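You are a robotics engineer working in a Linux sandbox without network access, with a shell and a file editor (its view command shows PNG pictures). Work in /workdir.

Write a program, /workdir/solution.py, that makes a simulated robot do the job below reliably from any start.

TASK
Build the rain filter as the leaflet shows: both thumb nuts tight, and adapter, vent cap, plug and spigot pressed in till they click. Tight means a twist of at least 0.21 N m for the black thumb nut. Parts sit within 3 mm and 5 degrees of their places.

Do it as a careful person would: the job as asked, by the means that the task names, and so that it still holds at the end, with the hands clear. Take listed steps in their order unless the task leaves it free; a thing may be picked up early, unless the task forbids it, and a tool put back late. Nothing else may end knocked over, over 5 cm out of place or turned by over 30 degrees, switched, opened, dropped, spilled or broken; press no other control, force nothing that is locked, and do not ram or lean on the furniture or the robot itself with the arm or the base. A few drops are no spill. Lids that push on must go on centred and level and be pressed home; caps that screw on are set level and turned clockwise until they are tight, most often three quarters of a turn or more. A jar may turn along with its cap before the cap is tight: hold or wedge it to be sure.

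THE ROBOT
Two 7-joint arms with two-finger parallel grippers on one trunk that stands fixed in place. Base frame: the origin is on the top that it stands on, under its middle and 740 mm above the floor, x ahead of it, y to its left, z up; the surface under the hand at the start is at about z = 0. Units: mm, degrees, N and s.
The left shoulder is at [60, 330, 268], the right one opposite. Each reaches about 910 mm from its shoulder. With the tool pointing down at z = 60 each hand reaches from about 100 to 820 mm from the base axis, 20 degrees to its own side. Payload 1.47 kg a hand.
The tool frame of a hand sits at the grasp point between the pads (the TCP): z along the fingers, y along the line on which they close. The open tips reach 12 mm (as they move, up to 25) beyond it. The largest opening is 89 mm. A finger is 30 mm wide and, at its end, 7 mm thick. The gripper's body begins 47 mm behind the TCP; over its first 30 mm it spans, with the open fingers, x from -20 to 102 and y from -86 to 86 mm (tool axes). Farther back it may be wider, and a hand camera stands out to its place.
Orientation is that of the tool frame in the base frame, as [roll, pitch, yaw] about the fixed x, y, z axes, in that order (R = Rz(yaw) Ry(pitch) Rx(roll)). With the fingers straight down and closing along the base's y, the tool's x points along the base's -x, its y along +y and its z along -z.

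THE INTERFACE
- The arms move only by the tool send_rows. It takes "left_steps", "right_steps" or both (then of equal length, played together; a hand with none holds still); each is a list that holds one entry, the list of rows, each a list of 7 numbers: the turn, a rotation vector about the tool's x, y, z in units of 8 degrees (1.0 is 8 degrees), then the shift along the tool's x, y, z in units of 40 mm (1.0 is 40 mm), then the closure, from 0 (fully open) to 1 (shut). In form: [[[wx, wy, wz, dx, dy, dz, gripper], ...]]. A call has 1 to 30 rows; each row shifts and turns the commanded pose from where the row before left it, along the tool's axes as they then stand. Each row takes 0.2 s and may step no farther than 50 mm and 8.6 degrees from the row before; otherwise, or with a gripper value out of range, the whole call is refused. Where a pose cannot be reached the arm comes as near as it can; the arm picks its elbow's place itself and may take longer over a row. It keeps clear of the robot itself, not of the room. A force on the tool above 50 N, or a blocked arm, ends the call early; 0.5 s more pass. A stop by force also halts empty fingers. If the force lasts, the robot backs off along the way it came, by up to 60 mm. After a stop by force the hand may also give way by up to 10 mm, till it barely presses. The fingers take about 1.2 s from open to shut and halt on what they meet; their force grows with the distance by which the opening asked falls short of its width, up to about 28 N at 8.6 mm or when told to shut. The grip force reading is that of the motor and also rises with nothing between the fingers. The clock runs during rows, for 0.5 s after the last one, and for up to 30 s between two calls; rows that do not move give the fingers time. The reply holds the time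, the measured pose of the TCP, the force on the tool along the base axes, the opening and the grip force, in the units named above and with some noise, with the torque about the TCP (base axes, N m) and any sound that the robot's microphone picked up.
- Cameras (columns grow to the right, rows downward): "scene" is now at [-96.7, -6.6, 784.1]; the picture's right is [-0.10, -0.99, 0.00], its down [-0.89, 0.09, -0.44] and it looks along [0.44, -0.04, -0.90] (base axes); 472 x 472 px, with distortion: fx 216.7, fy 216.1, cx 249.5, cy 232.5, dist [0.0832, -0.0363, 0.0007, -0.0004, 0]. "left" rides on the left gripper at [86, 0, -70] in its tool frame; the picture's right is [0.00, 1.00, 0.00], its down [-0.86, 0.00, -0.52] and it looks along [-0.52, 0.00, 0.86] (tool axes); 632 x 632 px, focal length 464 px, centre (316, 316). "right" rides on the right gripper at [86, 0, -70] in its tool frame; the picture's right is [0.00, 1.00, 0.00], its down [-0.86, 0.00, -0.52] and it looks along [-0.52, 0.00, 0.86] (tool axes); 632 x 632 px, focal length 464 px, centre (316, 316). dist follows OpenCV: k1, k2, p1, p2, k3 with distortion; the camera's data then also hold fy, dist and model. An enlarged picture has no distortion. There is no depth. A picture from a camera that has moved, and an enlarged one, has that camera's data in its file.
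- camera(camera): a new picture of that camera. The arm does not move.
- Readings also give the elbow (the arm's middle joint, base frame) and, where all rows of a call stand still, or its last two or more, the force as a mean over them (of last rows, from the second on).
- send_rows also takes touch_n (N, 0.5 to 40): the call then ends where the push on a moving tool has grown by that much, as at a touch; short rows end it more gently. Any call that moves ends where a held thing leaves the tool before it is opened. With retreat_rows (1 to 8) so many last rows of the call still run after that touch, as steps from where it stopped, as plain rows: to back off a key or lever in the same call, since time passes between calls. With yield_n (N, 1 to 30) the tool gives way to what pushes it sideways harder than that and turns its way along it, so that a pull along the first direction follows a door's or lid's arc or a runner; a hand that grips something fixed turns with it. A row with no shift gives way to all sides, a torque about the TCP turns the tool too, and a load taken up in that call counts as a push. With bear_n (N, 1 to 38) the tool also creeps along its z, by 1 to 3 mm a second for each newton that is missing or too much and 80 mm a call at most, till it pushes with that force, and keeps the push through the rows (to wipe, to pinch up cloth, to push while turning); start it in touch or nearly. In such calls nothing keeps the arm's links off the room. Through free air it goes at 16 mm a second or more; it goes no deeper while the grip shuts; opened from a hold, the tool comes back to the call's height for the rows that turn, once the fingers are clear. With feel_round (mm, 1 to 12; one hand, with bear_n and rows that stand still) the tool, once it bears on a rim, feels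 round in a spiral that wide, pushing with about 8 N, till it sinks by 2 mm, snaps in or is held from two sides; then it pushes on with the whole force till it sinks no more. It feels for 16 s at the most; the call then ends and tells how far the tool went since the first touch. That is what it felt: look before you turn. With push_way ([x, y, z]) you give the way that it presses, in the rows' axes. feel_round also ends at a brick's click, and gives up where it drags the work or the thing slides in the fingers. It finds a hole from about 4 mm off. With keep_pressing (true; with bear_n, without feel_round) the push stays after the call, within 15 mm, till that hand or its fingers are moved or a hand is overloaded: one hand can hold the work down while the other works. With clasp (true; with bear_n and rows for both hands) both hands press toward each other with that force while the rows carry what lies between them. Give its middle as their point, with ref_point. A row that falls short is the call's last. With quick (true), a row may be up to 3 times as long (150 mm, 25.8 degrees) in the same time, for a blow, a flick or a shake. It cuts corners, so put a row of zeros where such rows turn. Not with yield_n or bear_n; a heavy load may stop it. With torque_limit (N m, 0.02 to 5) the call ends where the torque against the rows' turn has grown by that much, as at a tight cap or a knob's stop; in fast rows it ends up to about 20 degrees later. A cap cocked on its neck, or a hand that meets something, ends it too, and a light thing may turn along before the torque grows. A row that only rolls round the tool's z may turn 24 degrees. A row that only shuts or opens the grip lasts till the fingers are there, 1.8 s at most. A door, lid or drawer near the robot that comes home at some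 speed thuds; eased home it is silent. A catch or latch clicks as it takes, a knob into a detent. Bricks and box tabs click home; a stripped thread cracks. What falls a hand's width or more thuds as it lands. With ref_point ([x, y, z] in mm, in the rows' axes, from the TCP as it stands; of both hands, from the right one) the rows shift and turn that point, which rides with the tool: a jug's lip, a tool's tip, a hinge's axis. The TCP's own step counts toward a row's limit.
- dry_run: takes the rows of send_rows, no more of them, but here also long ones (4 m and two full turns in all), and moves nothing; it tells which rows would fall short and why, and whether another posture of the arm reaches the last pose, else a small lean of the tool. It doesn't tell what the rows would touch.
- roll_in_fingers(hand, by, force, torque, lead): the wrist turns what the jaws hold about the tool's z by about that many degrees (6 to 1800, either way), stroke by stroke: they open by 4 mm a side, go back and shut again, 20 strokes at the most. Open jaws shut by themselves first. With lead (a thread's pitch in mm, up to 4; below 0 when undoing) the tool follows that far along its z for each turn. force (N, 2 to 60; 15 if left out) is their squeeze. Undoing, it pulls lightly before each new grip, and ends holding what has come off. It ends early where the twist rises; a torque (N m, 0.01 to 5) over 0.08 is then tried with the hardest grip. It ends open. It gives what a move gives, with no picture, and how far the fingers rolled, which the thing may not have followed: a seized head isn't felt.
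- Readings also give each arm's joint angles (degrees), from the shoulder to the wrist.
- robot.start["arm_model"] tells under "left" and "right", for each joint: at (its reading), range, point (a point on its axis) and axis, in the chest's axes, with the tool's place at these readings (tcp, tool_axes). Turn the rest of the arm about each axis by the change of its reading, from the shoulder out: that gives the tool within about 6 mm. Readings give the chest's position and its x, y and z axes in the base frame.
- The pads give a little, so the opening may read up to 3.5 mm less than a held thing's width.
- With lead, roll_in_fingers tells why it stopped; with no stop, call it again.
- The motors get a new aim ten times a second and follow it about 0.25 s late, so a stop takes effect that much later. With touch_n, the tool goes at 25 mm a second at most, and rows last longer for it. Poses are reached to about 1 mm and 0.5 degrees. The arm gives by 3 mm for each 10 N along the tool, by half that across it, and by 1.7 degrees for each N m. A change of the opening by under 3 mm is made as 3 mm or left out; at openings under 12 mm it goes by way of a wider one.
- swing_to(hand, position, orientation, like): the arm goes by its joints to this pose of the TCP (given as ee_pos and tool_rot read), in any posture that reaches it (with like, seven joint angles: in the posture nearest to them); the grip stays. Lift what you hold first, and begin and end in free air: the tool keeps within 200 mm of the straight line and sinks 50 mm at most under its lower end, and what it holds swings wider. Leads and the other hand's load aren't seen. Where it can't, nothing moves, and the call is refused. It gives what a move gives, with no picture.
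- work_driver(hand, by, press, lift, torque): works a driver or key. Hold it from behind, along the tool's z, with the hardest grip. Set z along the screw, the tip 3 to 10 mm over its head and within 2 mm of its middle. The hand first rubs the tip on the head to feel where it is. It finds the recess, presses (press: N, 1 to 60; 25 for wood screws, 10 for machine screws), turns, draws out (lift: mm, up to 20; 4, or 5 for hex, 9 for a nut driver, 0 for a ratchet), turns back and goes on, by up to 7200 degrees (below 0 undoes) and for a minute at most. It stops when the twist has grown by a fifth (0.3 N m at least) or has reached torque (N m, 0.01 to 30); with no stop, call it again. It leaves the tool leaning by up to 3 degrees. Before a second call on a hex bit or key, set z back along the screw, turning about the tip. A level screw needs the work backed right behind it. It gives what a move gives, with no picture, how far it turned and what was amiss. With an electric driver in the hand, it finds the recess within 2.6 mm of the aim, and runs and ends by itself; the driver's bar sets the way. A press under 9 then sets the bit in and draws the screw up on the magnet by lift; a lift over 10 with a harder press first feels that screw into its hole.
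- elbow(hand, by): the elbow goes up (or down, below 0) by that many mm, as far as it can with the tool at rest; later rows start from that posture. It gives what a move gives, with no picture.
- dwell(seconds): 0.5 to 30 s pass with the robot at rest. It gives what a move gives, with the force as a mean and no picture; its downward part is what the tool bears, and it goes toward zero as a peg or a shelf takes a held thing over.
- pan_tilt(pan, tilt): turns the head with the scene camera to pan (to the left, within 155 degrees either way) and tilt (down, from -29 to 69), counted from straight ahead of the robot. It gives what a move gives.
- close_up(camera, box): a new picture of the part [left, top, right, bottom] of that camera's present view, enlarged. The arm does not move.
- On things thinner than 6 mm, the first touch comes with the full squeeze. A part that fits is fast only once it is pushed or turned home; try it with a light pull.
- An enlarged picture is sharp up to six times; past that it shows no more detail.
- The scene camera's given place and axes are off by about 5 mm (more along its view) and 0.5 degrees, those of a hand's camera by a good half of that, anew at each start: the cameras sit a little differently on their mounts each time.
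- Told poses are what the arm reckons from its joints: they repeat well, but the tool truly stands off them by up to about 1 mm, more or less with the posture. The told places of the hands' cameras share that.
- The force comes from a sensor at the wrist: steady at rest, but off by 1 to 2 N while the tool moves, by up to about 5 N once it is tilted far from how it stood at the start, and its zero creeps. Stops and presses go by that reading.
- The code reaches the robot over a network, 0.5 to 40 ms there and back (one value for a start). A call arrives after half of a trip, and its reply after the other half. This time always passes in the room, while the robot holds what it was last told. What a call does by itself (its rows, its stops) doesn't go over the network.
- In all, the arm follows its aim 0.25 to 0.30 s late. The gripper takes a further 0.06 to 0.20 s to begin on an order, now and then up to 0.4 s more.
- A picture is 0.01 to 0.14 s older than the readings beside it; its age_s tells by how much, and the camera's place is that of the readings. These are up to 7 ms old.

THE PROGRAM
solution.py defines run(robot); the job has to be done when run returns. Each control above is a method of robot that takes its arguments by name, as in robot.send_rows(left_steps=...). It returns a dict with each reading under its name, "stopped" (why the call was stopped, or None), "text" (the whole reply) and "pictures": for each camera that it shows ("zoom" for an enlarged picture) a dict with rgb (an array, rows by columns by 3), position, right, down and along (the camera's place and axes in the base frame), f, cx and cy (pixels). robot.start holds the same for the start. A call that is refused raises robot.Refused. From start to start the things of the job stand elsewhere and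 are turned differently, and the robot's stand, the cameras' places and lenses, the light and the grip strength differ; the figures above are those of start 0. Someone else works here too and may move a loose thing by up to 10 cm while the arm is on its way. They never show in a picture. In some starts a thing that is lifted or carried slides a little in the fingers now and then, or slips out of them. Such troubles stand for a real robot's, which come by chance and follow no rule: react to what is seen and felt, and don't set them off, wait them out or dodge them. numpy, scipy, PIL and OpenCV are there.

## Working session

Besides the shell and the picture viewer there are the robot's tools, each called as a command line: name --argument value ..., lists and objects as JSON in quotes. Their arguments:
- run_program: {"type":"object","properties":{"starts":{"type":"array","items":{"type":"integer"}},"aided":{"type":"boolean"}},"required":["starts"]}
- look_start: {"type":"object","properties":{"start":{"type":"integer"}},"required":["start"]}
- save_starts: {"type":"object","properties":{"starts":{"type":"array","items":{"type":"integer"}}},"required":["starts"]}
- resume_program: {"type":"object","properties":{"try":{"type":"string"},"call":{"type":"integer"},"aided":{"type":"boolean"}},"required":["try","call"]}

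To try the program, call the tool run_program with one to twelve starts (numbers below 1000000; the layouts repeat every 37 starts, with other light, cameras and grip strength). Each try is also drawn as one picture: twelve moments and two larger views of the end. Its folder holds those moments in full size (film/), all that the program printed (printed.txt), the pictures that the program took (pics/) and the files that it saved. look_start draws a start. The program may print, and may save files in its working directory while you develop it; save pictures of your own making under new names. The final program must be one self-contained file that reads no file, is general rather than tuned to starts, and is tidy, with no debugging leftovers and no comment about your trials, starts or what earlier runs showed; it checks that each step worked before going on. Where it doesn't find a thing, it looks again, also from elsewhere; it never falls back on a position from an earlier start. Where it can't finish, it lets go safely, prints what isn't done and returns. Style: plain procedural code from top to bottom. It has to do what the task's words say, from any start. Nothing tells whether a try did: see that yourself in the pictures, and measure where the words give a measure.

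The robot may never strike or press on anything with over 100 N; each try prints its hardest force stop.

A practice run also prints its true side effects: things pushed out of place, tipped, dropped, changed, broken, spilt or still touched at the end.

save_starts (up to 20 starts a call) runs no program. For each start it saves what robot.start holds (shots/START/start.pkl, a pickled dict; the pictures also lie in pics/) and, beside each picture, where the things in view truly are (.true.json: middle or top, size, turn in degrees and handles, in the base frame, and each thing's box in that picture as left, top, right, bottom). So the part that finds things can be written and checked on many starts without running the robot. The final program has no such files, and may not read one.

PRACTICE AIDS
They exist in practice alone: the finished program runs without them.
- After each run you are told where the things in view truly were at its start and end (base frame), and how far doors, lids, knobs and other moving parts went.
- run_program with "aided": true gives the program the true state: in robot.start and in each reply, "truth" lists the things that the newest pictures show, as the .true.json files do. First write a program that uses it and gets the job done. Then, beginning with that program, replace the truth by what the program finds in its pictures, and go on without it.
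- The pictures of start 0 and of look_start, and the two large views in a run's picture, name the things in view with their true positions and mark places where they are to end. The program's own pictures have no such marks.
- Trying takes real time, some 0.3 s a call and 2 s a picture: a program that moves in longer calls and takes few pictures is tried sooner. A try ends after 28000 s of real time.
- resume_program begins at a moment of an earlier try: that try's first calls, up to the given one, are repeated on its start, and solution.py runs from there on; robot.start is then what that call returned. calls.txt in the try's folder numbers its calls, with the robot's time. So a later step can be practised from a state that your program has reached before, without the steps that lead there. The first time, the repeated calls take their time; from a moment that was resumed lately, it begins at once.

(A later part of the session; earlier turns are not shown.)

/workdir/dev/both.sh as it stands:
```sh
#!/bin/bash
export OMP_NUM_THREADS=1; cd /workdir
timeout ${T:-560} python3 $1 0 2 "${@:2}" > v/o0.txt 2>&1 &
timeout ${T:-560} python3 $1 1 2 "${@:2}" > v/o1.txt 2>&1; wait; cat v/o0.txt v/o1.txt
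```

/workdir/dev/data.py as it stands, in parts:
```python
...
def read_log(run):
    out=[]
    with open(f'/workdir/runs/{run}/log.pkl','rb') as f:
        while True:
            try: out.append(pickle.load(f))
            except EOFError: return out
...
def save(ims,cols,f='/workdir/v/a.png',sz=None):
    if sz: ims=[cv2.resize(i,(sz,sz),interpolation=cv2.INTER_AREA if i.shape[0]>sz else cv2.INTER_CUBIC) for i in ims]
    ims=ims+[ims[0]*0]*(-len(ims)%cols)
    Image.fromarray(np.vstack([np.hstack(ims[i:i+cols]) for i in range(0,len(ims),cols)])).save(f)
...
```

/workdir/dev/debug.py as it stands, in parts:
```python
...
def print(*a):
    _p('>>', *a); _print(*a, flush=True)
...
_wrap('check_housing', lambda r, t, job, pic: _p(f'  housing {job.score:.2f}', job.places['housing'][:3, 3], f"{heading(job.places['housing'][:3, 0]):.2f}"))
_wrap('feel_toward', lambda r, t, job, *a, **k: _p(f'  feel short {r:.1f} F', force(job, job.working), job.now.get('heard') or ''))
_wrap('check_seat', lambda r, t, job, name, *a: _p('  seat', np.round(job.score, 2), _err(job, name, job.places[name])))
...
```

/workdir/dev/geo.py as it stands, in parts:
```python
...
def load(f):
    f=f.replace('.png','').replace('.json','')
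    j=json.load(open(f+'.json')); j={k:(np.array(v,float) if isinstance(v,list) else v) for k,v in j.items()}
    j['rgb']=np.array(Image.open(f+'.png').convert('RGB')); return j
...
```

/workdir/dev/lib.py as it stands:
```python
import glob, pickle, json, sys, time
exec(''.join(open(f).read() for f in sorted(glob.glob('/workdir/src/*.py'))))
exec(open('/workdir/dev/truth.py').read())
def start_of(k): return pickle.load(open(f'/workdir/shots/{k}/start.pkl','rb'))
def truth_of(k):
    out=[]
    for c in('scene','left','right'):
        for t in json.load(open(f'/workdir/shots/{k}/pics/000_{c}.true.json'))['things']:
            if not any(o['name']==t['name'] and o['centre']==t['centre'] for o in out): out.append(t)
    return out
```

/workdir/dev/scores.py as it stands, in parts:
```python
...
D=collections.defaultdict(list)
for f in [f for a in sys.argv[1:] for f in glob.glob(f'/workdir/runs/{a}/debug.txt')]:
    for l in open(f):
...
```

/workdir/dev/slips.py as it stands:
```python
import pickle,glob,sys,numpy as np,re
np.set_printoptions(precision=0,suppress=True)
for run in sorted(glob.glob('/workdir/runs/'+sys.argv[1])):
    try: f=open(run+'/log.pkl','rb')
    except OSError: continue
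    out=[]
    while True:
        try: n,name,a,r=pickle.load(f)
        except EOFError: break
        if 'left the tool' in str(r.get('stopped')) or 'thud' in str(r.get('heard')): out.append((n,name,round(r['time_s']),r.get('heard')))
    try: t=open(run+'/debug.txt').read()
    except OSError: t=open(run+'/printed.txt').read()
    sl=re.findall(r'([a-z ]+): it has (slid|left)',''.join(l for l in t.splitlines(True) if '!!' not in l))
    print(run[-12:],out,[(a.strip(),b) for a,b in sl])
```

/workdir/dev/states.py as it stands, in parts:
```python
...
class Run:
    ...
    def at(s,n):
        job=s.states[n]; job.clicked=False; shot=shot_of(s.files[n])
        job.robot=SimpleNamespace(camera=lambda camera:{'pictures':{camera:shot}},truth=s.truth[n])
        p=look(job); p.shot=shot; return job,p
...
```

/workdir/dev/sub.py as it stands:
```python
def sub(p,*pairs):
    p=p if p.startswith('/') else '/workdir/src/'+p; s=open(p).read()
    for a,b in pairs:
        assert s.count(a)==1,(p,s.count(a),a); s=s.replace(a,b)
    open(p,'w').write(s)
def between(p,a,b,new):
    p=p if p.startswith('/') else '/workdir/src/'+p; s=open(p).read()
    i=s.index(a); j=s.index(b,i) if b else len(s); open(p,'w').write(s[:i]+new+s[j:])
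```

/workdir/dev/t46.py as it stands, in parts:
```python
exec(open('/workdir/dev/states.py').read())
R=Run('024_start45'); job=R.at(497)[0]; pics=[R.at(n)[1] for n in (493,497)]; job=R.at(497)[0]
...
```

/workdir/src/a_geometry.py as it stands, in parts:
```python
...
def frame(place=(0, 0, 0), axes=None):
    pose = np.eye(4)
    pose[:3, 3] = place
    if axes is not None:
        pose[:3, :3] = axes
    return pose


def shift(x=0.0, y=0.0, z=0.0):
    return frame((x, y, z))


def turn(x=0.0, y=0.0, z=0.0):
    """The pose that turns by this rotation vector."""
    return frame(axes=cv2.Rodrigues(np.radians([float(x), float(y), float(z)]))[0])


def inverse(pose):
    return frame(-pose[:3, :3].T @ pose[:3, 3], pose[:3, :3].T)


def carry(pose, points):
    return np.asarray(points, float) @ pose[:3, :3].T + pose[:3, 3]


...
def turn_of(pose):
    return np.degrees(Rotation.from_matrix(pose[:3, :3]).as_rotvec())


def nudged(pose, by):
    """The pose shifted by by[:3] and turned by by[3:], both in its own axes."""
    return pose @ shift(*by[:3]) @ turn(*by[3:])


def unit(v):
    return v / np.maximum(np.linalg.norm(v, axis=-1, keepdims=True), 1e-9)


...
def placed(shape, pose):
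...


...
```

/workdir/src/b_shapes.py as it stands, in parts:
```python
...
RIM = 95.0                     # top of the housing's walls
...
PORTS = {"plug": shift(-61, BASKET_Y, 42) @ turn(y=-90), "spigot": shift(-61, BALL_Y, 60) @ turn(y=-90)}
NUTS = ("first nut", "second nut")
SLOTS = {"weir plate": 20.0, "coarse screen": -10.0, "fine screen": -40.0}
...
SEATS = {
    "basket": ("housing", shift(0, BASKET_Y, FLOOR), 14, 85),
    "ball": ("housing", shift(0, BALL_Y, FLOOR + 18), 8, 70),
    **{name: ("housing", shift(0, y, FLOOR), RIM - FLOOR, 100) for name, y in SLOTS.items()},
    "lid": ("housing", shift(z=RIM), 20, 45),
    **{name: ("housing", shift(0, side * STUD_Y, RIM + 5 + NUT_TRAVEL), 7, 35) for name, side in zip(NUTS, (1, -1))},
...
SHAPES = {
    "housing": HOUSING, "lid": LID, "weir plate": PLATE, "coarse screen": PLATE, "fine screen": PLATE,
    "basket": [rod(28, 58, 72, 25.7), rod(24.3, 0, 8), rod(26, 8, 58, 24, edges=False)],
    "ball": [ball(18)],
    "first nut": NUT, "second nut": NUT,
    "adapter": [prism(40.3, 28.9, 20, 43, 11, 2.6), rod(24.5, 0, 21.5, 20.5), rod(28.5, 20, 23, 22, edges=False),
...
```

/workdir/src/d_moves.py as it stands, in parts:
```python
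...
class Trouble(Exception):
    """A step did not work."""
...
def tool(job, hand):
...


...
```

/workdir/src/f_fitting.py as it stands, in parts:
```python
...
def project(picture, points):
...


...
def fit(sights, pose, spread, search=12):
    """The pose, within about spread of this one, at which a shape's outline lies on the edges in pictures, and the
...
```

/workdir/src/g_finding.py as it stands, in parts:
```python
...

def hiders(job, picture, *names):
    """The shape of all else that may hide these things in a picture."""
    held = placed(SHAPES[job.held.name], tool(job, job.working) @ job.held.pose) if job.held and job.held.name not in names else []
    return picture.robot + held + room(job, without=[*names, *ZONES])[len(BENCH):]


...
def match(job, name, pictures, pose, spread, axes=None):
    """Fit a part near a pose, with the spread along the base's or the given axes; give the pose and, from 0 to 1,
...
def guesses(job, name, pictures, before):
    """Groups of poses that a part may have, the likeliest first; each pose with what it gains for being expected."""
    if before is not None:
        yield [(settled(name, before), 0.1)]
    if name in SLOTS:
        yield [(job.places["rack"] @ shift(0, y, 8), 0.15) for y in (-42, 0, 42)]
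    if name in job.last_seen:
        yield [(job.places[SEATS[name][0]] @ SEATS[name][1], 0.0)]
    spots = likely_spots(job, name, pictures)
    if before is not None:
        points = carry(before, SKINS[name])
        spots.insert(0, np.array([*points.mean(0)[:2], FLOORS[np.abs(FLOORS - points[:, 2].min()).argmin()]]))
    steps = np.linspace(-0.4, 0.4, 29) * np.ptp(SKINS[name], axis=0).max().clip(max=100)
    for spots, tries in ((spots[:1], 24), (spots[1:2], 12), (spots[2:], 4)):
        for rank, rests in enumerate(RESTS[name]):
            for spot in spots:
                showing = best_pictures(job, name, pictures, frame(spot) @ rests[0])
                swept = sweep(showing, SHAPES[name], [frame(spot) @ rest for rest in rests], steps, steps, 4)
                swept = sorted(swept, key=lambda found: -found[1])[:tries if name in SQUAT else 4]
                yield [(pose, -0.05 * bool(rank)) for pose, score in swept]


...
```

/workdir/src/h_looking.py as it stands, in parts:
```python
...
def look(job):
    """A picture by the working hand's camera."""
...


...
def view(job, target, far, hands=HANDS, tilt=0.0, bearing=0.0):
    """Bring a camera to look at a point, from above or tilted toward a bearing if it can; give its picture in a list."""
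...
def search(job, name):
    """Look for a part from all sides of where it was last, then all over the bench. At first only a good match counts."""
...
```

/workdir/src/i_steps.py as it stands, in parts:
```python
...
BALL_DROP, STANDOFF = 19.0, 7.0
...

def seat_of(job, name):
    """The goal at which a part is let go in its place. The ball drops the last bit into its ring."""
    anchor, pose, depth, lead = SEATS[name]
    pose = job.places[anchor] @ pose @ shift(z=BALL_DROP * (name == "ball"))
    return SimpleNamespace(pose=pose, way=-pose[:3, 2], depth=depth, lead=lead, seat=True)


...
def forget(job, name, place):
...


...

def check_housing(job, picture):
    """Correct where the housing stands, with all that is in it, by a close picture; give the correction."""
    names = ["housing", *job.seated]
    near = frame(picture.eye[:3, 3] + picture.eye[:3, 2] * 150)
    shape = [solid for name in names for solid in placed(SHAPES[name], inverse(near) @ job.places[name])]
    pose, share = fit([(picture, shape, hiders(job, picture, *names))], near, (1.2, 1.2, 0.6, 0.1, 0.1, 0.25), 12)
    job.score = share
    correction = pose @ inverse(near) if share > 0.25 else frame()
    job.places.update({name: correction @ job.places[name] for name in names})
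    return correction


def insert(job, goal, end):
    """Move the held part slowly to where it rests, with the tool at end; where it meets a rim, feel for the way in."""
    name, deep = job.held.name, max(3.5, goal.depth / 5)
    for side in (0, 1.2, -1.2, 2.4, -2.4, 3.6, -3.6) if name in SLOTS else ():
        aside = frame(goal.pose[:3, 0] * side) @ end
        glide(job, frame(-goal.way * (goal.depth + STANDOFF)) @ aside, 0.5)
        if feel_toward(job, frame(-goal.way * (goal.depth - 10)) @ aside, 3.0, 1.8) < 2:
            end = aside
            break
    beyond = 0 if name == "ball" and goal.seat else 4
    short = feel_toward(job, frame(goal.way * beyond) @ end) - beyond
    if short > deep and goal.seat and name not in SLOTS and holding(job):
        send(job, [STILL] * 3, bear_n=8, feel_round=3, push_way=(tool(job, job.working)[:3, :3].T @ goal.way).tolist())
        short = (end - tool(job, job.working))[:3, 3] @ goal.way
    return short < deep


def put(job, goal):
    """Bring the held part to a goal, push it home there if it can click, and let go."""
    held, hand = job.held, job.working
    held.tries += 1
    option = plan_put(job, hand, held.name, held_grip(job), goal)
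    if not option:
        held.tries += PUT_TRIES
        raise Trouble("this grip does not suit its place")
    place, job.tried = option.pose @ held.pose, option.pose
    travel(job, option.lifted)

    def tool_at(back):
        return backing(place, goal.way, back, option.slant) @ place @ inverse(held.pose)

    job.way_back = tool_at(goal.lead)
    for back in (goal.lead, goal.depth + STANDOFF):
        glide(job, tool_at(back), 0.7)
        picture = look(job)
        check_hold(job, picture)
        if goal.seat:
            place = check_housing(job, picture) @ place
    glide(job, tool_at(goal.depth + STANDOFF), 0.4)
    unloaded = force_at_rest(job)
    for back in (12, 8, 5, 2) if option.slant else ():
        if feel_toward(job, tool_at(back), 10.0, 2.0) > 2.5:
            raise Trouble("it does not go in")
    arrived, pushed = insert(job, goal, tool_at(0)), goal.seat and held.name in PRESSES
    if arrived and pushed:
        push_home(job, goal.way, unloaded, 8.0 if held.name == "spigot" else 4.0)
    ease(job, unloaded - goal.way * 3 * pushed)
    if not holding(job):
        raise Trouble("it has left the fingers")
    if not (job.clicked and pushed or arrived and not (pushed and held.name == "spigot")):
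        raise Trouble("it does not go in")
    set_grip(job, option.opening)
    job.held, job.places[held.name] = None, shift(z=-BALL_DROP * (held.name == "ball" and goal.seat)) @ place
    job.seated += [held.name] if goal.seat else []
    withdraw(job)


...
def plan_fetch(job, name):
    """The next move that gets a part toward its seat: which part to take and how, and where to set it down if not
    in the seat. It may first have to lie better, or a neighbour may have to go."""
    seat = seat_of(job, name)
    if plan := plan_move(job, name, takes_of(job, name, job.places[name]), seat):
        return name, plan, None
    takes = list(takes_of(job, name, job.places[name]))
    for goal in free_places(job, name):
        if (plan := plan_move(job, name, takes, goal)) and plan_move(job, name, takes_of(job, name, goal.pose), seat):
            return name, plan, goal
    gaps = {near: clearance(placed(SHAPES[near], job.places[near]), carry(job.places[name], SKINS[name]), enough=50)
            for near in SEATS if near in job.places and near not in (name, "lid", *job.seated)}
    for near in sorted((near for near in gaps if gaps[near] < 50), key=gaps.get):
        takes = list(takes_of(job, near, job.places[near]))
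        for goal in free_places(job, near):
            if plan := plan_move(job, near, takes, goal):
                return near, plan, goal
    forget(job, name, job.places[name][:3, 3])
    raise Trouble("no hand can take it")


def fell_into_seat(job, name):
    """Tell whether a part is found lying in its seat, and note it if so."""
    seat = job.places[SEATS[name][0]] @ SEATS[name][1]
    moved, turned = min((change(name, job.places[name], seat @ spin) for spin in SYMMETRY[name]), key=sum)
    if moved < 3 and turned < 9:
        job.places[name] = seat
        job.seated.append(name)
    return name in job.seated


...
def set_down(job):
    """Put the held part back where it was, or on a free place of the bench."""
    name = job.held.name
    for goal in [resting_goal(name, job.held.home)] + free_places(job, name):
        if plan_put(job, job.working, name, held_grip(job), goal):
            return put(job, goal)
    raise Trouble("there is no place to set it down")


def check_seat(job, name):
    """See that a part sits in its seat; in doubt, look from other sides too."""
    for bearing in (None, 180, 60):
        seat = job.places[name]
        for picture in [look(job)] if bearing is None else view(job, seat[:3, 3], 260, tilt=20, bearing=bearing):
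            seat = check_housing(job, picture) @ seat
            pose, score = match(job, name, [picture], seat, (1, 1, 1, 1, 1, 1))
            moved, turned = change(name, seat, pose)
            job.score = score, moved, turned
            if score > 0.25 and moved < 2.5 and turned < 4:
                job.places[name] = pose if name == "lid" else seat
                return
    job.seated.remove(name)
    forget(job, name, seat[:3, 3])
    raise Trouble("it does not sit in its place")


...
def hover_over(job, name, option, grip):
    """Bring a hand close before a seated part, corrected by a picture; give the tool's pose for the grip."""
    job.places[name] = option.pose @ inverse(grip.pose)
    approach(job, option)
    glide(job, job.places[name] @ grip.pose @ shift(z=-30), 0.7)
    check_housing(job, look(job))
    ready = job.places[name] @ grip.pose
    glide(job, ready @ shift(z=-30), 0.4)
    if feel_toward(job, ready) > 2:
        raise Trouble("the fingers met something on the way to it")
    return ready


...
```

```bash
cd /workdir && cat > dev/t47.py <<'E'
# for each seat insertion: how short the first feel stayed, and what feel_round said
exec(open('/workdir/dev/states.py').read())
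import re,collections
D=collections.defaultdict(list)
for f in sorted(f for a in sys.argv[1:] for f in glob.glob(f'/workdir/runs/{a}/debug.txt')):
    run=f.split('/')[-2]; log={n:(name,a,r) for n,name,a,r in read_log(run)}; L=open(f).read().splitlines(); part=None
    for i,l in enumerate(L):
        if 'MOUNT' in l: part=l.split('MOUNT ')[1]
        if 'feel short' in l and 'housing' in L[i-1] and 'hold' in L[i-2] and part not in SLOTS:
            n=int(l[1:].split()[0]); s=float(l.split('short ')[1].split()[0]); fr=log[n+1][1].get('feel_round')
            h=np.array(re.search(r'housing [\d.]+ \[(.*?)\]',L[i-1])[1].split(),float); h-=(260,round((h[1]-40)/50)*50+40,0)
            e=np.array(re.search(r'err \[(.*?)\]',L[i-2])[1].split(),float) if 'err' in L[i-2] else np.zeros(3)
            rel=h-e
            D[part.replace('first ','').replace('second ','')].append(f"{s:.1f}({np.hypot(*rel[:2]) if part not in PORTS else np.hypot(*rel[1:]):.1f}){'R' if fr else ''}")
for k,v in D.items(): print(k,' '.join(v))
E
OMP_NUM_THREADS=1 python3 dev/t47.py '021*' '024*'; python3 dev/calls.py 024_start49 262 265 | cut -c1-420;  python3 dev/calls.py 024_start49 304 306 | cut -c1-600
```

```text
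basket 4.1(0.3) 4.2(0.8) 3.9(0.4) 4.3(0.7) 4.1(0.4) 3.8(0.3) 4.4(0.6) 3.8(0.7) 4.3(0.2) 4.2(0.6) 3.4(0.8) 4.3(0.1) 4.0(0.9) 4.1(0.2) 3.8(0.4) 3.9(0.6) 3.9(0.3) 4.2(0.4) 4.1(0.1) 4.0(0.4) 3.8(0.5) 4.4(0.2) 5.3(0.3) 4.1(0.5)
ball -0.7(0.8) -1.0(0.8) 0.7(1.6) -0.9(0.1) -0.6(1.2) -0.4(0.5) 0.4(0.8) -0.4(1.1) -0.2(0.4) -0.4(0.6) -0.3(0.5) -0.3(0.8) -0.5(0.9) -0.7(1.1) -0.7(1.7) 0.9(0.3) -0.0(1.3) -0.0(0.1) -0.5(0.4) 0.7(0.5) 0.5(1.6) -0.2(0.9) 0.2(1.0) -0.3(2.3)
lid 3.5(1.0) 22.8(0.9)R 5.5(0.5) 3.5(1.1) 3.2(0.4) 8.4(0.4)R 3.6(0.8) 4.0(0.8) 4.3(0.1) 3.7(1.6) 3.8(0.9) 4.1(0.6) 4.4(1.0) 3.6(1.0) 3.8(0.4) 3.6(0.4) 3.8(1.0) 3.9(0.3) 3.4(0.5) 4.4(1.7) 3.6(0.7) 14.9(2.1)R 3.6(0.2) 3.1(0.8)
nut 3.7(0.6) 4.4(0.2) 10.5(0.1)R 4.2(0.4) 10.8(0.2)R 5.0(1.3) 4.2(0.6) 3.4(0.1) 3.8(0.8) 4.5(0.6) 11.5(0.6)R 3.4(0.6) 4.3(0.5) 4.5(0.3) 3.7(0.3) 2.8(0.6) 3.1(0.6) 9.6(1.7)R 10.1(1.2)R 10.5(1.0)R 10.1(1.3)R 11.0(0.8)R 10.7(0.5)R 4.4(0.6) 4.8(1.8) 4.9(0.6) 10.4(0.9)R 12.3(0.9)R 5.0(0.8) 4.8(1.1) 4.1(1.0) 4.4(1.0) 10.8(1.6)R 11.4(0.9)R 4.6(1.0) 3.4(0.8) 4.6(0.7) 4.5(0.8) 4.5(1.3) 3.7(1.4) 6.8(3.2) 10.5(3.2)R 11.2(1.5)R 9.7(1.5)R 4.9(0.5) 3.9(0.5) 4.0(0.7) 10.8(0.5)R 4.7(0.6)
adapter 3.6(1.1) 4.1(0.9) 4.1(1.4) 3.9(1.3) 3.8(0.3) 4.3(1.0) 3.7(0.1) 6.9(3.0) 3.9(0.6) 4.0(1.3) 4.3(0.4) 4.1(1.2) 4.0(1.3) 4.3(1.5) 4.9(0.1) 4.3(1.0) 3.6(2.0) 3.8(0.5) 4.1(0.8) 3.4(2.4) 6.5(0.6) 3.9(0.6) 4.1(0.2) 3.9(0.9)
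vent cap 3.5(1.2) 3.3(0.5) 3.7(0.1) 4.2(0.2) 9.3(1.5)R 4.0(0.4) 3.3(0.7) 3.4(0.5) 3.5(1.5) 3.6(1.0) 4.4(0.8) 4.0(0.8) 4.6(0.5) 9.2(1.2)R 10.4(2.4)R 3.8(0.9) 9.0(1.2)R 4.0(0.9) 3.1(0.8) 4.0(1.0) 3.4(0.6) 2.3(2.3)
plug 3.4(1.2) 1.8(0.4) 2.3(0.6) 1.9(1.7) 2.9(0.8) 3.1(0.3) 2.8(1.2) 3.0(0.8) 3.2(0.3) 1.7(0.9) 2.3(0.7) 3.2(0.9) 2.2(0.4) 2.5(0.4) 3.0(0.6) 3.1(0.7) 2.4(0.3) 7.2(1.2) 3.5(0.9) 2.9(0.7) 3.6(1.0)
spigot 4.7(0.4) 3.9(1.1) 4.1(0.3) 4.7(0.7) 3.6(0.7) 3.4(0.8) 15.1(4.1)R 3.7(0.4) 1.5(1.5) 3.1(0.1) 3.1(0.3) 15.8(5.3)R 3.1(0.6) 4.5(0.9) 3.9(1.3) 2.4(0.5) 3.8(0.8)
262 371 l 3r [0. 0. 0.] [0. 0. 0.] g20  | [262.3 127.  151.3] F [-0.4  0.3  0.4] T [-0.04, -0.06, 0.01] w 28.8 27.7  
263 373 l 6r [-0.2 -0.2  0.2] [-0.1  0.4 17.9] g20 {'touch_n': 5.0} | [262.5 126.6 140.2] F [-0.5  0.5  1. ] T [-0.05, -0.05, 0.01] w 28.8 26.1  stopped in row 6 (left hand): the force on the tool changed by as much as was asked; the commanded pose now li
264 374 l 1r [0. 0. 0.] [0. 0. 0.] g41  | [262.4 126.6 140.2] F [-0.3  0.3  0.7] T [-0.04, -0.04, 0.01] w 40.9 0.1  
265 376 l 5r [0. 0. 0.] [ -0.   0. -60.] g41  | [262.  126.5 200.1] F [-0.3  0.3  0.4] T [-0.06, -0.05, 0.0] w 40.9 0.0  
304 418 l 7r [-0.1 -0.1 -0. ] [ 0.2 -0.2 18.7] g20 {'touch_n': 5.0} | [261.3 126.8 143.9] F [-0.5  0.5  0.6] T [-0.06, -0.06, 0.01] w 28.8 23.5  stopped in row 5 (left hand): the force on the tool changed by as much as was asked; the commanded pose now li
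305 423 l 3r [0. 0. 0.] [0. 0. 0.] g20 {'bear_n': 8, 'feel_round': 3} | [260.1 128.6 136.8] F [-0.9  0.7  7. ] T [-0.08, -0.11, 0.01] w 28.8 23.4  stopped in row 3 (left hand): it sank and bears again, or is held from two sides; the commanded pose is now th
306 424 l 3r [0. 0. 0.] [-0.2  0.1 -2.1] g20  | [259.9 129.  138.8] F [ 0.6 -0.5 -1.1] T [-0.05, -0.02, 0.0] w 28.8 22.9  
```

```bash
cd /workdir && grep -E "MOUNT|housing|calibr|plan " runs/024_start49/debug.txt | cut -c1-90 | awk '{printf "%s | ", $0; if (NR%2==0) print ""}' | head -50; for k in 37 41 42 43 45 46 47 48 53 64 71; do grep calibrated runs/024_start$k/debug.txt | cut -d' ' -f5- | tr '\n' ' '; echo; done
```

```text
[12 18s]   calibrated right True [ 90.6  -0.2 -76.1] | [29 40s]   calibrated left True [ 86.5  -1.6 -71.8] | 
[35 45s]   fixture housing 0.62 5.1s (array([259.4,  -9.8,   0. ]), np.float64(-0.3)) | [69 98s] == MOUNT basket | 
[69 98s]   plan basket right lean 0 span 56 open 78 cost 3.9 staged False 0.3s | [88 146s]   housing 0.84 [260.2 -10.5   0.3] -0.21 | 
[91 149s]   housing 0.76 [260.4 -10.1   0.3] -0.19 | [100 160s]   housing 0.69 [260.2 -10.4   0.5] -0.25 | 
[100 160s] == MOUNT ball | [100 160s]   plan ball left lean 0 span 36 open 58 cost 3.3 staged False 0.4s | 
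[128 201s]   housing 0.68 [260.6 -10.8   0.3] 0.08 | [130 203s]   housing 0.63 [260.4 -10.9   0.3] 0.14 | 
[139 212s]   housing 0.69 [260.5 -11.1   0.3] 0.13 | [139 212s] == MOUNT weir plate | 
[139 212s]   plan weir plate left lean 0 span 6 open 28 cost 3.1 staged False 0.1s | [156 233s]   housing 0.68 [261.1 -10.4   0.5] 0.22 | 
[160 237s]   housing 0.66 [261.1 -10.1   0.6] 0.35 | [166 250s]   housing 0.64 [261.  -10.4   0.6] 0.34 | 
[166 250s] == MOUNT coarse screen | [166 250s]   plan coarse screen left lean 0 span 6 open 28 cost 2.8 staged False 0.1s | 
[178 263s]   housing 0.69 [261.2 -10.9   0.7] 0.24 | [180 264s]   housing 0.67 [261.1 -10.9   0.7] 0.19 | 
[198 291s]   housing 0.66 [260.9 -10.4   0.6] 0.28 | [198 291s] == MOUNT fine screen | 
[198 291s]   plan fine screen left lean 0 span 6 open 28 cost 2.8 staged False 0.1s | [213 309s]   housing 0.70 [261.4 -10.3   0.8] 0.17 | 
[215 311s]   housing 0.71 [261.4 -10.4   0.9] 0.20 | [221 324s]   housing 0.67 [261.3 -10.4   0.8] 0.20 | 
[221 324s] == MOUNT lid | [221 324s]   plan lid left lean 0 span 12 open 34 cost 2.5 staged False 0.1s | 
[234 339s]   housing 0.08 [261.3 -10.4   0.8] 0.20 | [236 341s]   housing 0.13 [261.3 -10.4   0.8] 0.20 | 
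[241 348s]   housing 0.48 [261.5 -11.4   0.6] -0.09 | [241 348s] == MOUNT first nut | 
[241 348s]   plan first nut left lean 0 span 29.4 open 51 cost 2.1 staged False 0.2s | [259 368s]   housing 0.53 [262.  -11.1   1.2] -0.02 | 
[261 370s]   housing 0.44 [262.3 -11.2   1.4] -0.03 | [266 376s]   housing 0.47 [262.5 -11.4   1.3] 0.04 | 
[269 381s]   housing 0.50 [261.3 -11.1   1.4] -0.05 | [272 383s]   housing 0.49 [262.2 -11.1   1.1] 0.04 | 
[278 389s]   plan first nut left lean 0 span 29.4 open 51 cost 3.4 staged False 0.1s | [296 410s]   housing 0.51 [262.1 -10.9   1.1] 0.11 | 
[298 411s]   housing 0.46 [262.3 -10.8   1.3] 0.13 | [309 427s]   housing 0.54 [262.3 -11.    1.3] 0.15 | 
[314 431s]   housing 0.49 [262.3 -11.2   1.2] 0.19 | [364 541s]   housing 0.44 [262.6 -10.7   0.9] 0.33 | 
[364 541s] == MOUNT second nut | [364 541s]   plan second nut left lean 0 span 29.4 open 51 cost 2.3 staged False 0.3s | 
[376 556s]   housing 0.49 [260.8 -11.2   0.2] 0.25 | [378 558s]   housing 0.47 [260.9 -11.2  -0.2] 0.11 | 
[385 571s]   housing 0.52 [261.2 -11.   -0.3] -0.03 | [390 575s]   housing 0.49 [261.  -11.1  -0.5] -0.00 | 
[435 678s]   housing 0.59 [260.8 -11.1  -0.8] 0.06 | [435 678s] == MOUNT adapter | 
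[435 678s]   plan adapter right lean 0 span 57.8 open 65 cost 5.4 staged False 0.7s | [461 717s]   housing 0.42 [260.8 -10.2  -0.4] -0.03 | 
[463 719s]   housing 0.41 [261.1  -9.6  -0.3] -0.12 | [480 742s] == MOUNT vent cap | 
[480 742s]   plan vent cap right lean 0 span 24 open 46 cost 2.1 staged False 0.3s | [497 762s]   housing 0.38 [261.1 -10.9  -0.4] -0.12 | 
[499 764s]   housing 0.36 [261.2 -10.8   0. ] -0.05 | [515 784s] == MOUNT plug | 
[515 784s]   plan plug left lean 90 span 26 open 48 cost 7.7 staged False 1.5s | [543 825s]   plan plug left lean 80 span 26 open 48 cost 5.8 staged False 1.3s | 
[564 850s]   housing 0.40 [261.9 -10.9   0.6] -0.07 | [567 853s]   housing 0.42 [261.9 -10.7   0.6] -0.10 | 
[578 867s] == MOUNT spigot | [578 867s]   plan spigot left lean 100 span 26 open 48 cost 6.1 staged True 6.7s | 
[609 917s]   plan spigot left lean -90 span 14.0 open 36 cost 4.1 staged False 0.4s | [623 938s]   housing 0.45 [260.7 -11.    0.4] -0.04 | 
[625 939s]   housing 0.38 [260.8 -11.4   0.4] -0.08 | calibrated right True [ 84.2   1.2 -65.3] calibrated left True [ 82.9   1.1 -67.7] 
calibrated right True [ 84.6   1.2 -73.2] calibrated left True [ 86.9  -2.7 -74.1] 
calibrated right True [ 83.2   1.3 -67.2] calibrated left True [ 82.4  -1.7 -64.7] 
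calibrated right True [ 83.4  -0.  -63.7] calibrated left True [ 85.5  -0.4 -69.4] 
calibrated right True [ 86.   -1.6 -69.8] calibrated left True [ 85.   -2.4 -65.7] 
calibrated right True [ 86.4  -1.  -69.1] calibrated left True [ 86.    1.7 -68.2] 
calibrated right True [ 86.5   0.4 -73.6] calibrated left True [ 84.5   0.4 -73.3] 
calibrated right True [ 84.4   2.1 -63.6] calibrated left True [ 84.7  -0.9 -66.2] 
calibrated right True [ 90.7   0.9 -70.8] calibrated left True [ 79.9  -1.5 -63.5] 
calibrated right True [ 83.8   2.5 -69.2] calibrated left True [ 81.7  -2.2 -64. ] 
calibrated right True [ 83.4  -1.6 -67.9] calibrated left True [ 85.8   0.1 -70.3] 
```

```bash
cd /workdir && cat > dev/t48.py <<'E'
# housing estimate: chained against anchored
exec(open('/workdir/dev/states.py').read())
import re
out=[]
for f in sorted(glob.glob('/workdir/runs/02[14]*/debug.txt'))[int(sys.argv[1])::int(sys.argv[2])]:
    run=f.split('/')[-2]; R=Run(run); L=open(f).read().splitlines(); anchors=None; part=None
    for i,l in enumerate(L):
        if 'MOUNT' in l: part=l.split('MOUNT ')[1]
        m=re.match(r'\[(\d+) \d+s\]   housing ([\d.]+) \[(.*?)\]',l)
        if not m or int(m[1]) not in R.states: continue
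        n=int(m[1]); job,p=R.at(n); H=job.places['housing']; true=np.array([260,round((H[1,3]-40)/50)*50+40,0])
        if anchors is None: anchors=[H,H]; k=1
        names=['housing',*job.seated]; rel={x:inverse(H)@job.places[x] for x in names}
        near=frame(p.eye[:3,3]+p.eye[:3,2]*150); res=[]
        for j,(A,spread) in enumerate(((anchors[0],(1.2,1.2,.6,.1,.1,.25)),(anchors[1],(.8,.8,.25,.05,.05,.15)))):
            shape=[s for x in names for s in placed(SHAPES[x],inverse(near)@A@rel[x])]
            pose,share=fit([(p,shape,hiders(job,p,*names))],near,spread,12)
            C=pose@inverse(near) if share>0.25 else frame(); E=C@A; res.append(E)
            d=inverse(A)@E; anchors[j]=nudged(A,np.r_[d[:3,3]*(1,1,0),0,0,turn_of(d)[2]]/min(k+1,5))
        k+=1
        if i+1<len(L) and 'feel short' in L[i+1] and 'err' in L[i-1] and 'hold' in L[i-1]:
            e=np.array(re.search(r'err \[(.*?)\]',L[i-1])[1].split(),float); s=SEATS[part][1][:3,3]+(0,0,RIM*(SEATS[part][0]=='lid'))
            cur=np.array(m[3].split(),float); yaw=float(l.split()[-1]); res.insert(0,frame(cur)@turn(z=yaw))
            out.append((run,part,[carry(E,s)-true-s-e for E in res],[carry(E,s)-true-s for E in res]))
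pickle.dump(out,open(f'/workdir/v/t48_{sys.argv[1]}.pkl','wb'))
E
dev/both.sh dev/t48.py; cat > dev/t48b.py <<'E'
import pickle,numpy as np
np.set_printoptions(precision=2,suppress=True)
O=sum((pickle.load(open(f'/workdir/v/t48_{k}.pkl','rb')) for k in (0,1)),[])
for g in ('basket','ball','plate screen','lid','nut','adapter','cap','plug','spigot'):
    e=np.array([o[2] for o in O if o[1].split()[-1] in g.split()]); ax=[1,2] if g in('plug','spigot') else [0,1]
    d=np.linalg.norm(e[:,:,ax],axis=2); a=3-sum(ax)
    print(g,len(e),'rms',np.sqrt((d**2).mean(0)),'max',d.max(0),'axial rms',np.sqrt((e[:,:,a]**2).mean(0)))
E
python3 dev/t48b.py
```

```text
basket 24 rms [0.51 0.5  0.5 ] max [0.87 0.88 0.87] axial rms [0.35 0.27 0.26]
ball 24 rms [1.   0.96 0.97] max [2.21 2.19 2.19] axial rms [0.75 0.69 0.68]
plate screen 72 rms [0.7  0.62 0.58] max [1.65 1.54 1.38] axial rms [0.43 0.39 0.35]
lid 24 rms [0.92 0.73 0.72] max [2.06 1.32 1.24] axial rms [0.54 0.54 0.52]
nut 49 rms [1.1  0.84 0.84] max [3.22 2.13 1.98] axial rms [0.61 0.48 0.38]
adapter 24 rms [1.24 1.19 1.19] max [3.15 3.54 3.65] axial rms [0.86 0.91 0.94]
cap 22 rms [1.12 1.03 1.03] max [2.64 2.27 2.27] axial rms [2.37 2.35 2.34]
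plug 21 rms [0.79 0.66 0.62] max [1.47 1.16 1.22] axial rms [1.06 0.95 0.91]
spigot 17 rms [1.78 1.61 1.51] max [5.35 5.16 4.65] axial rms [0.81 0.68 0.65]
```

```bash
cd /workdir && cat > dev/t49.py <<'E'
exec(open('/workdir/dev/data.py').read())
tot=0
for run in sorted(glob.glob('/workdir/runs/*/log.pkl')):
    run=run.split('/')[-2]; log=read_log(run); tot+=1
    for i,(n,name,a,r) in enumerate(log):
        if 'left the tool' in str(r.get('stopped')) or 'thud' in str(r.get('heard')):
            h='left' if 'left_steps' in a or a.get('hand')=='left' else 'right'
            prev=[x for x in log[:i] if h+'_ee_pos' in x[3]]
            k=max([j for j,x in enumerate(prev) if x[3][h+'_grasp_force']<10],default=0)
            print(run,n,name,r['time_s'],'at',r[h+'_ee_pos'],'w',prev[-1][3][h+'_grip_width'],'F',prev[-1][3][h+'_grasp_force'],'gripped at',prev[k][3][h+'_ee_pos'],prev[k][3]['time_s'],r.get('heard'))
print(tot)
E
python3 dev/t49.py; python3 dev/slips.py '01[4-9]*' | grep -v '\[\] \[\]';  python3 dev/slips.py '021*' | grep -v '\[\] \[\]'
```

```text
015_start0 543 send_rows 818.4 at [264.9, 13.1, 161.8] w 70.8 F 7.0 gripped at [261.6, 12.4, 163.5] 815.8 None
015_start0 562 send_rows 842.1 at [261.4, 12.9, 168.4] w 46.4 F 3.6 gripped at [261.1, 12.4, 168.4] 841.2 None
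015_start0 588 send_rows 884.4 at [263.9, 9.4, 162.4] w 68.4 F 5.8 gripped at [261.3, 9.4, 163.7] 882.1 None
015_start0 605 send_rows 910.8 at [261.0, 6.5, 167.6] w 51.6 F 5.8 gripped at [261.0, 9.5, 167.1] 908.8 None
015_start0 626 send_rows 938.9 at [261.2, 19.8, 159.2] w 70.0 F 7.4 gripped at [261.4, 19.8, 165.6] 936.3 None
015_start0 715 send_rows 1055.5 at [263.6, 3.8, 154.6] w 68.8 F 3.9 gripped at [263.3, 3.8, 157.3] 1054.4 None
015_start2 561 send_rows 848.4 at [262.0, -87.2, 162.6] w 70.4 F 6.1 gripped at [261.8, -86.8, 161.7] 847.2 None
015_start5 558 send_rows 808.9 at [258.7, 12.0, 168.3] w 66.7 F 0.1 gripped at [258.7, 9.2, 157.4] 808.2 None
015_start5 577 send_rows 834.5 at [259.3, 16.7, 167.3] w 53.6 F 4.1 gripped at [259.4, 13.3, 166.4] 832.5 None
015_start5 605 send_rows 878.8 at [264.3, 10.8, 161.2] w 73.1 F 8.2 gripped at [260.8, 11.3, 162.3] 876.0 None
015_start5 628 send_rows 909.6 at [260.1, 6.1, 167.0] w 50.4 F 5.7 gripped at [260.1, 7.7, 164.7] 908.4 None
015_start5 658 send_rows 949.8 at [258.7, 23.3, 169.9] w 71.3 F 1.1 gripped at [261.0, 22.4, 157.8] 949.1 None
015_start5 681 send_rows 977.8 at [258.5, 3.9, 169.6] w 68.3 F 0.2 gripped at [258.5, 5.2, 156.5] 977.0 None
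015_start5 690 send_rows 989.3 at [275.9, -25.6, 280.3] w 48.8 F 0.7 gripped at [257.0, 12.4, 201.1] 987.9 thud
015_start5 691 send_rows 990.9 at [262.3, 18.2, 219.4] w 49.2 F 0.8 gripped at [275.9, -25.6, 280.3] 989.3 thud
016_start0 259 swing_to 348.8 at [258.6, -59.1, 172.9] w 12.0 F 21.5 gripped at [390.3, -58.5, 81.5] 344.1 None
016_start0 260 swing_to 349.8 at [-257.8, -514.0, 392.0] w 88.8 F 0.0 gripped at [-257.8, -514.1, 392.0] 348.8 None
016_start1 492 send_rows 729.8 at [258.5, 9.6, 145.0] w 38.4 F 7.2 gripped at [260.4, 11.5, 144.2] 727.5 None
016_start1 557 swing_to 817.4 at [548.0, -93.5, 205.8] w 34.7 F 22.6 gripped at [250.5, -325.3, 37.2] 812.0 thud
016_start25 520 send_rows 779.5 at [259.3, -286.7, 143.3] w 48.4 F 3.9 gripped at [259.8, -286.4, 141.9] 778.2 None
021_start0 519 send_rows 792.9 at [256.7, 10.8, 143.6] w 38.0 F 0.2 gripped at [257.1, 11.7, 143.9] 791.3 None
021_start19 510 send_rows 749.3 at [258.2, 211.0, 144.3] w 37.6 F 0.4 gripped at [259.2, 211.3, 144.8] 747.8 None
021_start25 513 send_rows 784.3 at [259.1, -286.1, 152.0] w 38.4 F 0.0 gripped at [259.5, -287.2, 143.9] 783.5 None
021_start27 492 send_rows 752.1 at [257.4, 212.3, 144.5] w 40.4 F 0.1 gripped at [257.4, 213.1, 143.7] 750.6 None
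021_start33 493 send_rows 743.0 at [258.7, -288.2, 152.6] w 39.2 F 0.3 gripped at [258.4, -289.1, 143.5] 742.2 None
021_start34 498 send_rows 746.3 at [258.6, 510.6, 154.7] w 38.4 F 0.1 gripped at [257.2, 510.7, 145.0] 745.5 None
024_start37 500 send_rows 775.5 at [258.4, 10.0, 143.8] w 38.0 F 0.1 gripped at [258.8, 10.4, 143.8] 774.2 None
024_start47 477 send_rows 720.7 at [258.8, 12.1, 144.2] w 39.3 F 1.2 gripped at [259.3, 11.2, 144.2] 719.2 None
024_start53 134 send_rows 179.0 at [368.2, 700.6, 156.0] w 6.1 F 26.7 gripped at [367.6, 700.2, 86.1] 176.0 None
024_start71 472 send_rows 714.0 at [258.4, 512.0, 143.8] w 38.8 F 2.5 gripped at [259.4, 512.6, 143.9] 712.5 None
57
s/015_start0 [(543, 'send_rows', 818, None), (562, 'send_rows', 842, None), (588, 'send_rows', 884, None), (605, 'send_rows', 911, None), (626, 'send_rows', 939, None), (715, 'send_rows', 1056, None)] [('coarse screen', 'slid'), ('adapter', 'slid')]
s/015_start2 [(561, 'send_rows', 848, None)] [('fine screen', 'slid'), ('fine screen', 'slid')]
s/015_start5 [(558, 'send_rows', 809, None), (577, 'send_rows', 834, None), (605, 'send_rows', 879, None), (628, 'send_rows', 910, None), (658, 'send_rows', 950, None), (681, 'send_rows', 978, None), (690, 'send_rows', 989, 'thud'), (691, 'send_rows', 991, 'thud')] []
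s/016_start0 [(259, 'swing_to', 349, None), (260, 'swing_to', 350, None)] [('fine screen', 'slid')]
s/016_start1 [(492, 'send_rows', 730, None), (557, 'swing_to', 817, 'thud')] []
/016_start25 [(520, 'send_rows', 780, None)] []
s/016_start3 [] [('plug', 'slid'), ('plug', 'slid'), ('plug', 'slid'), ('plug', 'slid'), ('plug', 'slid')]
s/016_start4 [] [('coarse screen', 'slid')]
s/021_start0 [(519, 'send_rows', 793, None)] []
/021_start19 [(510, 'send_rows', 749, None)] []
s/021_start2 [] [('fine screen', 'slid')]
/021_start21 [] [('coarse screen', 'slid')]
/021_start25 [(513, 'send_rows', 784, None)] []
/021_start27 [(492, 'send_rows', 752, None)] [('adapter', 'slid')]
/021_start33 [(493, 'send_rows', 743, None)] []
/021_start34 [(498, 'send_rows', 746, None)] [('spigot', 'slid')]
```

```bash
cd /workdir && python3 - <<'E'
exec(open('dev/sub.py').read())
between('i_steps.py','def check_housing','def insert','''def check_housing(job, picture):
    """Fit the housing, with all that is in it, to a close picture. Their noted places follow by a part of the
    difference; give the rest, which holds for the hand that took the picture."""
    names, housing = ["housing", *job.seated], job.places["housing"]
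    near = frame(picture.eye[:3, 3] + picture.eye[:3, 2] * 150)
    shape = [solid for name in names for solid in placed(SHAPES[name], inverse(near) @ job.places[name])]
    pose, share = fit([(picture, shape, hiders(job, picture, *names))], near, (0.8, 0.8, 0.25, 0.05, 0.05, 0.15), 12)
    job.score = share
    difference = pose @ inverse(near) if share > 0.25 else frame()
    off = inverse(housing) @ difference @ housing
    followed = housing @ shift(*off[:2, 3] / 4) @ turn(z=turn_of(off)[2] / 4) @ inverse(housing)
    job.places.update({name: followed @ job.places[name] for name in names})
    return difference @ inverse(followed)


''')
sub('i_steps.py',
('''    place, job.tried = option.pose @ held.pose, option.pose
''','''    place, job.tried = option.pose @ held.pose, option.pose
    spin = inverse(goal.pose) @ place
'''),
('place = check_housing(job, picture) @ place','place = check_housing(job, picture) @ seat_of(job, held.name).pose @ spin'),
('''    job.held, job.places[held.name] = None, shift(z=-BALL_DROP * (held.name == "ball" and goal.seat)) @ place
    job.seated += [held.name] if goal.seat else []
''','''    job.held, job.places[held.name] = None, place_of(job, held.name) @ spin if goal.seat else place
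    job.seated += [held.name] if goal.seat else []
'''),
('''def seat_of(job, name):
    """The goal at which a part is let go in its place. The ball drops the last bit into its ring."""
    anchor, pose, depth, lead = SEATS[name]
    pose = job.places[anchor] @ pose @ shift(z=BALL_DROP * (name == "ball"))
''','''def place_of(job, name):
    return job.places[SEATS[name][0]] @ SEATS[name][1]


def seat_of(job, name):
    """The goal at which a part is let go in its place. The ball drops the last bit into its ring."""
    depth, lead = SEATS[name][2:]
    pose = place_of(job, name) @ shift(z=BALL_DROP * (name == "ball"))
'''),
('    seat = job.places[SEATS[name][0]] @ SEATS[name][1]\n','    seat = place_of(job, name)\n'),
('''        seat = job.places[name]
        for picture in [look(job)] if bearing is None else view(job, seat[:3, 3], 260, tilt=20, bearing=bearing):
            seat = check_housing(job, picture) @ seat
''','''        for picture in [look(job)] if bearing is None else view(job, job.places[name][:3, 3], 260, tilt=20, bearing=bearing):
            off = check_housing(job, picture)
            seat = off @ job.places[name]
'''),
('job.places[name] = pose if name == "lid" else seat\n','job.places[name] = inverse(off) @ (pose if name == "lid" else seat)\n'),
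('    forget(job, name, seat[:3, 3])\n    raise Trouble("it does not sit','    forget(job, name, job.places[name][:3, 3])\n    raise Trouble("it does not sit'),
('''    check_housing(job, look(job))
    ready = job.places[name] @ grip.pose
''','''    ready = check_housing(job, look(job)) @ job.places[name] @ grip.pose
'''),
('name, deep = job.held.name, max(3.5, goal.depth / 5)','name = job.held.name\n    deep = 1.8 if name in NUTS and goal.seat else max(3.5, goal.depth / 5)'),
)
sub('g_finding.py',('yield [(job.places[SEATS[name][0]] @ SEATS[name][1], 0.0)]','yield [(place_of(job, name), 0.0)]'))
s=open('src/i_steps.py').read(); f='''def place_of(job, name):
    return job.places[SEATS[name][0]] @ SEATS[name][1]


'''
open('src/i_steps.py','w').write(s.replace(f,''))
sub('g_finding.py',('def hiders(job',f.replace('name):\n','name):\n    """Where a part belongs."""\n')+'def hiders(job'))
E
cat > dev/t40.py <<'E'
exec(open('/workdir/dev/states.py').read())
ims=[]
for run in ('024_start49','024_start53'):
  R=Run(run)
  for part in SLOTS:
    best=None
    for n in [k for k in R.states if isinstance(k,int) and k<230]:
        job=R.states[n]
        if part not in job.places or part in job.seated: continue
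        eye=tool(job,job.working)@job.mounts[job.working]; c=carry(job.places[part],(0,0,36)); d=c-eye[:3,3]
        s=abs(unit(d)@job.places[part][:3,1])/np.linalg.norm(d)*(unit(d)@eye[:3,2]>0.85)
        if not best or s>best[0]: best=(s,n,c)
    job,p=R.at(best[1]); u,v=project(p,best[2]); s=int(70*p.f/np.linalg.norm(p.eye[:3,3]-best[2]))
    ims.append(cv2.resize(cv2.getRectSubPix(p.shot['rgb'],(2*s,2*s),(float(u),float(v))),(420,420),interpolation=cv2.INTER_CUBIC))
save(ims,3)
E
OMP_NUM_THREADS=1 python3 dev/t40.py; ls v pics | head -40
```

```text
pics:

v:
a.png
b.png
c.png
leaflet.png
o0.txt
o1.txt
scenes0.png
scenes1.png
scenes2.png
t48_0.pkl
t48_1.pkl
```

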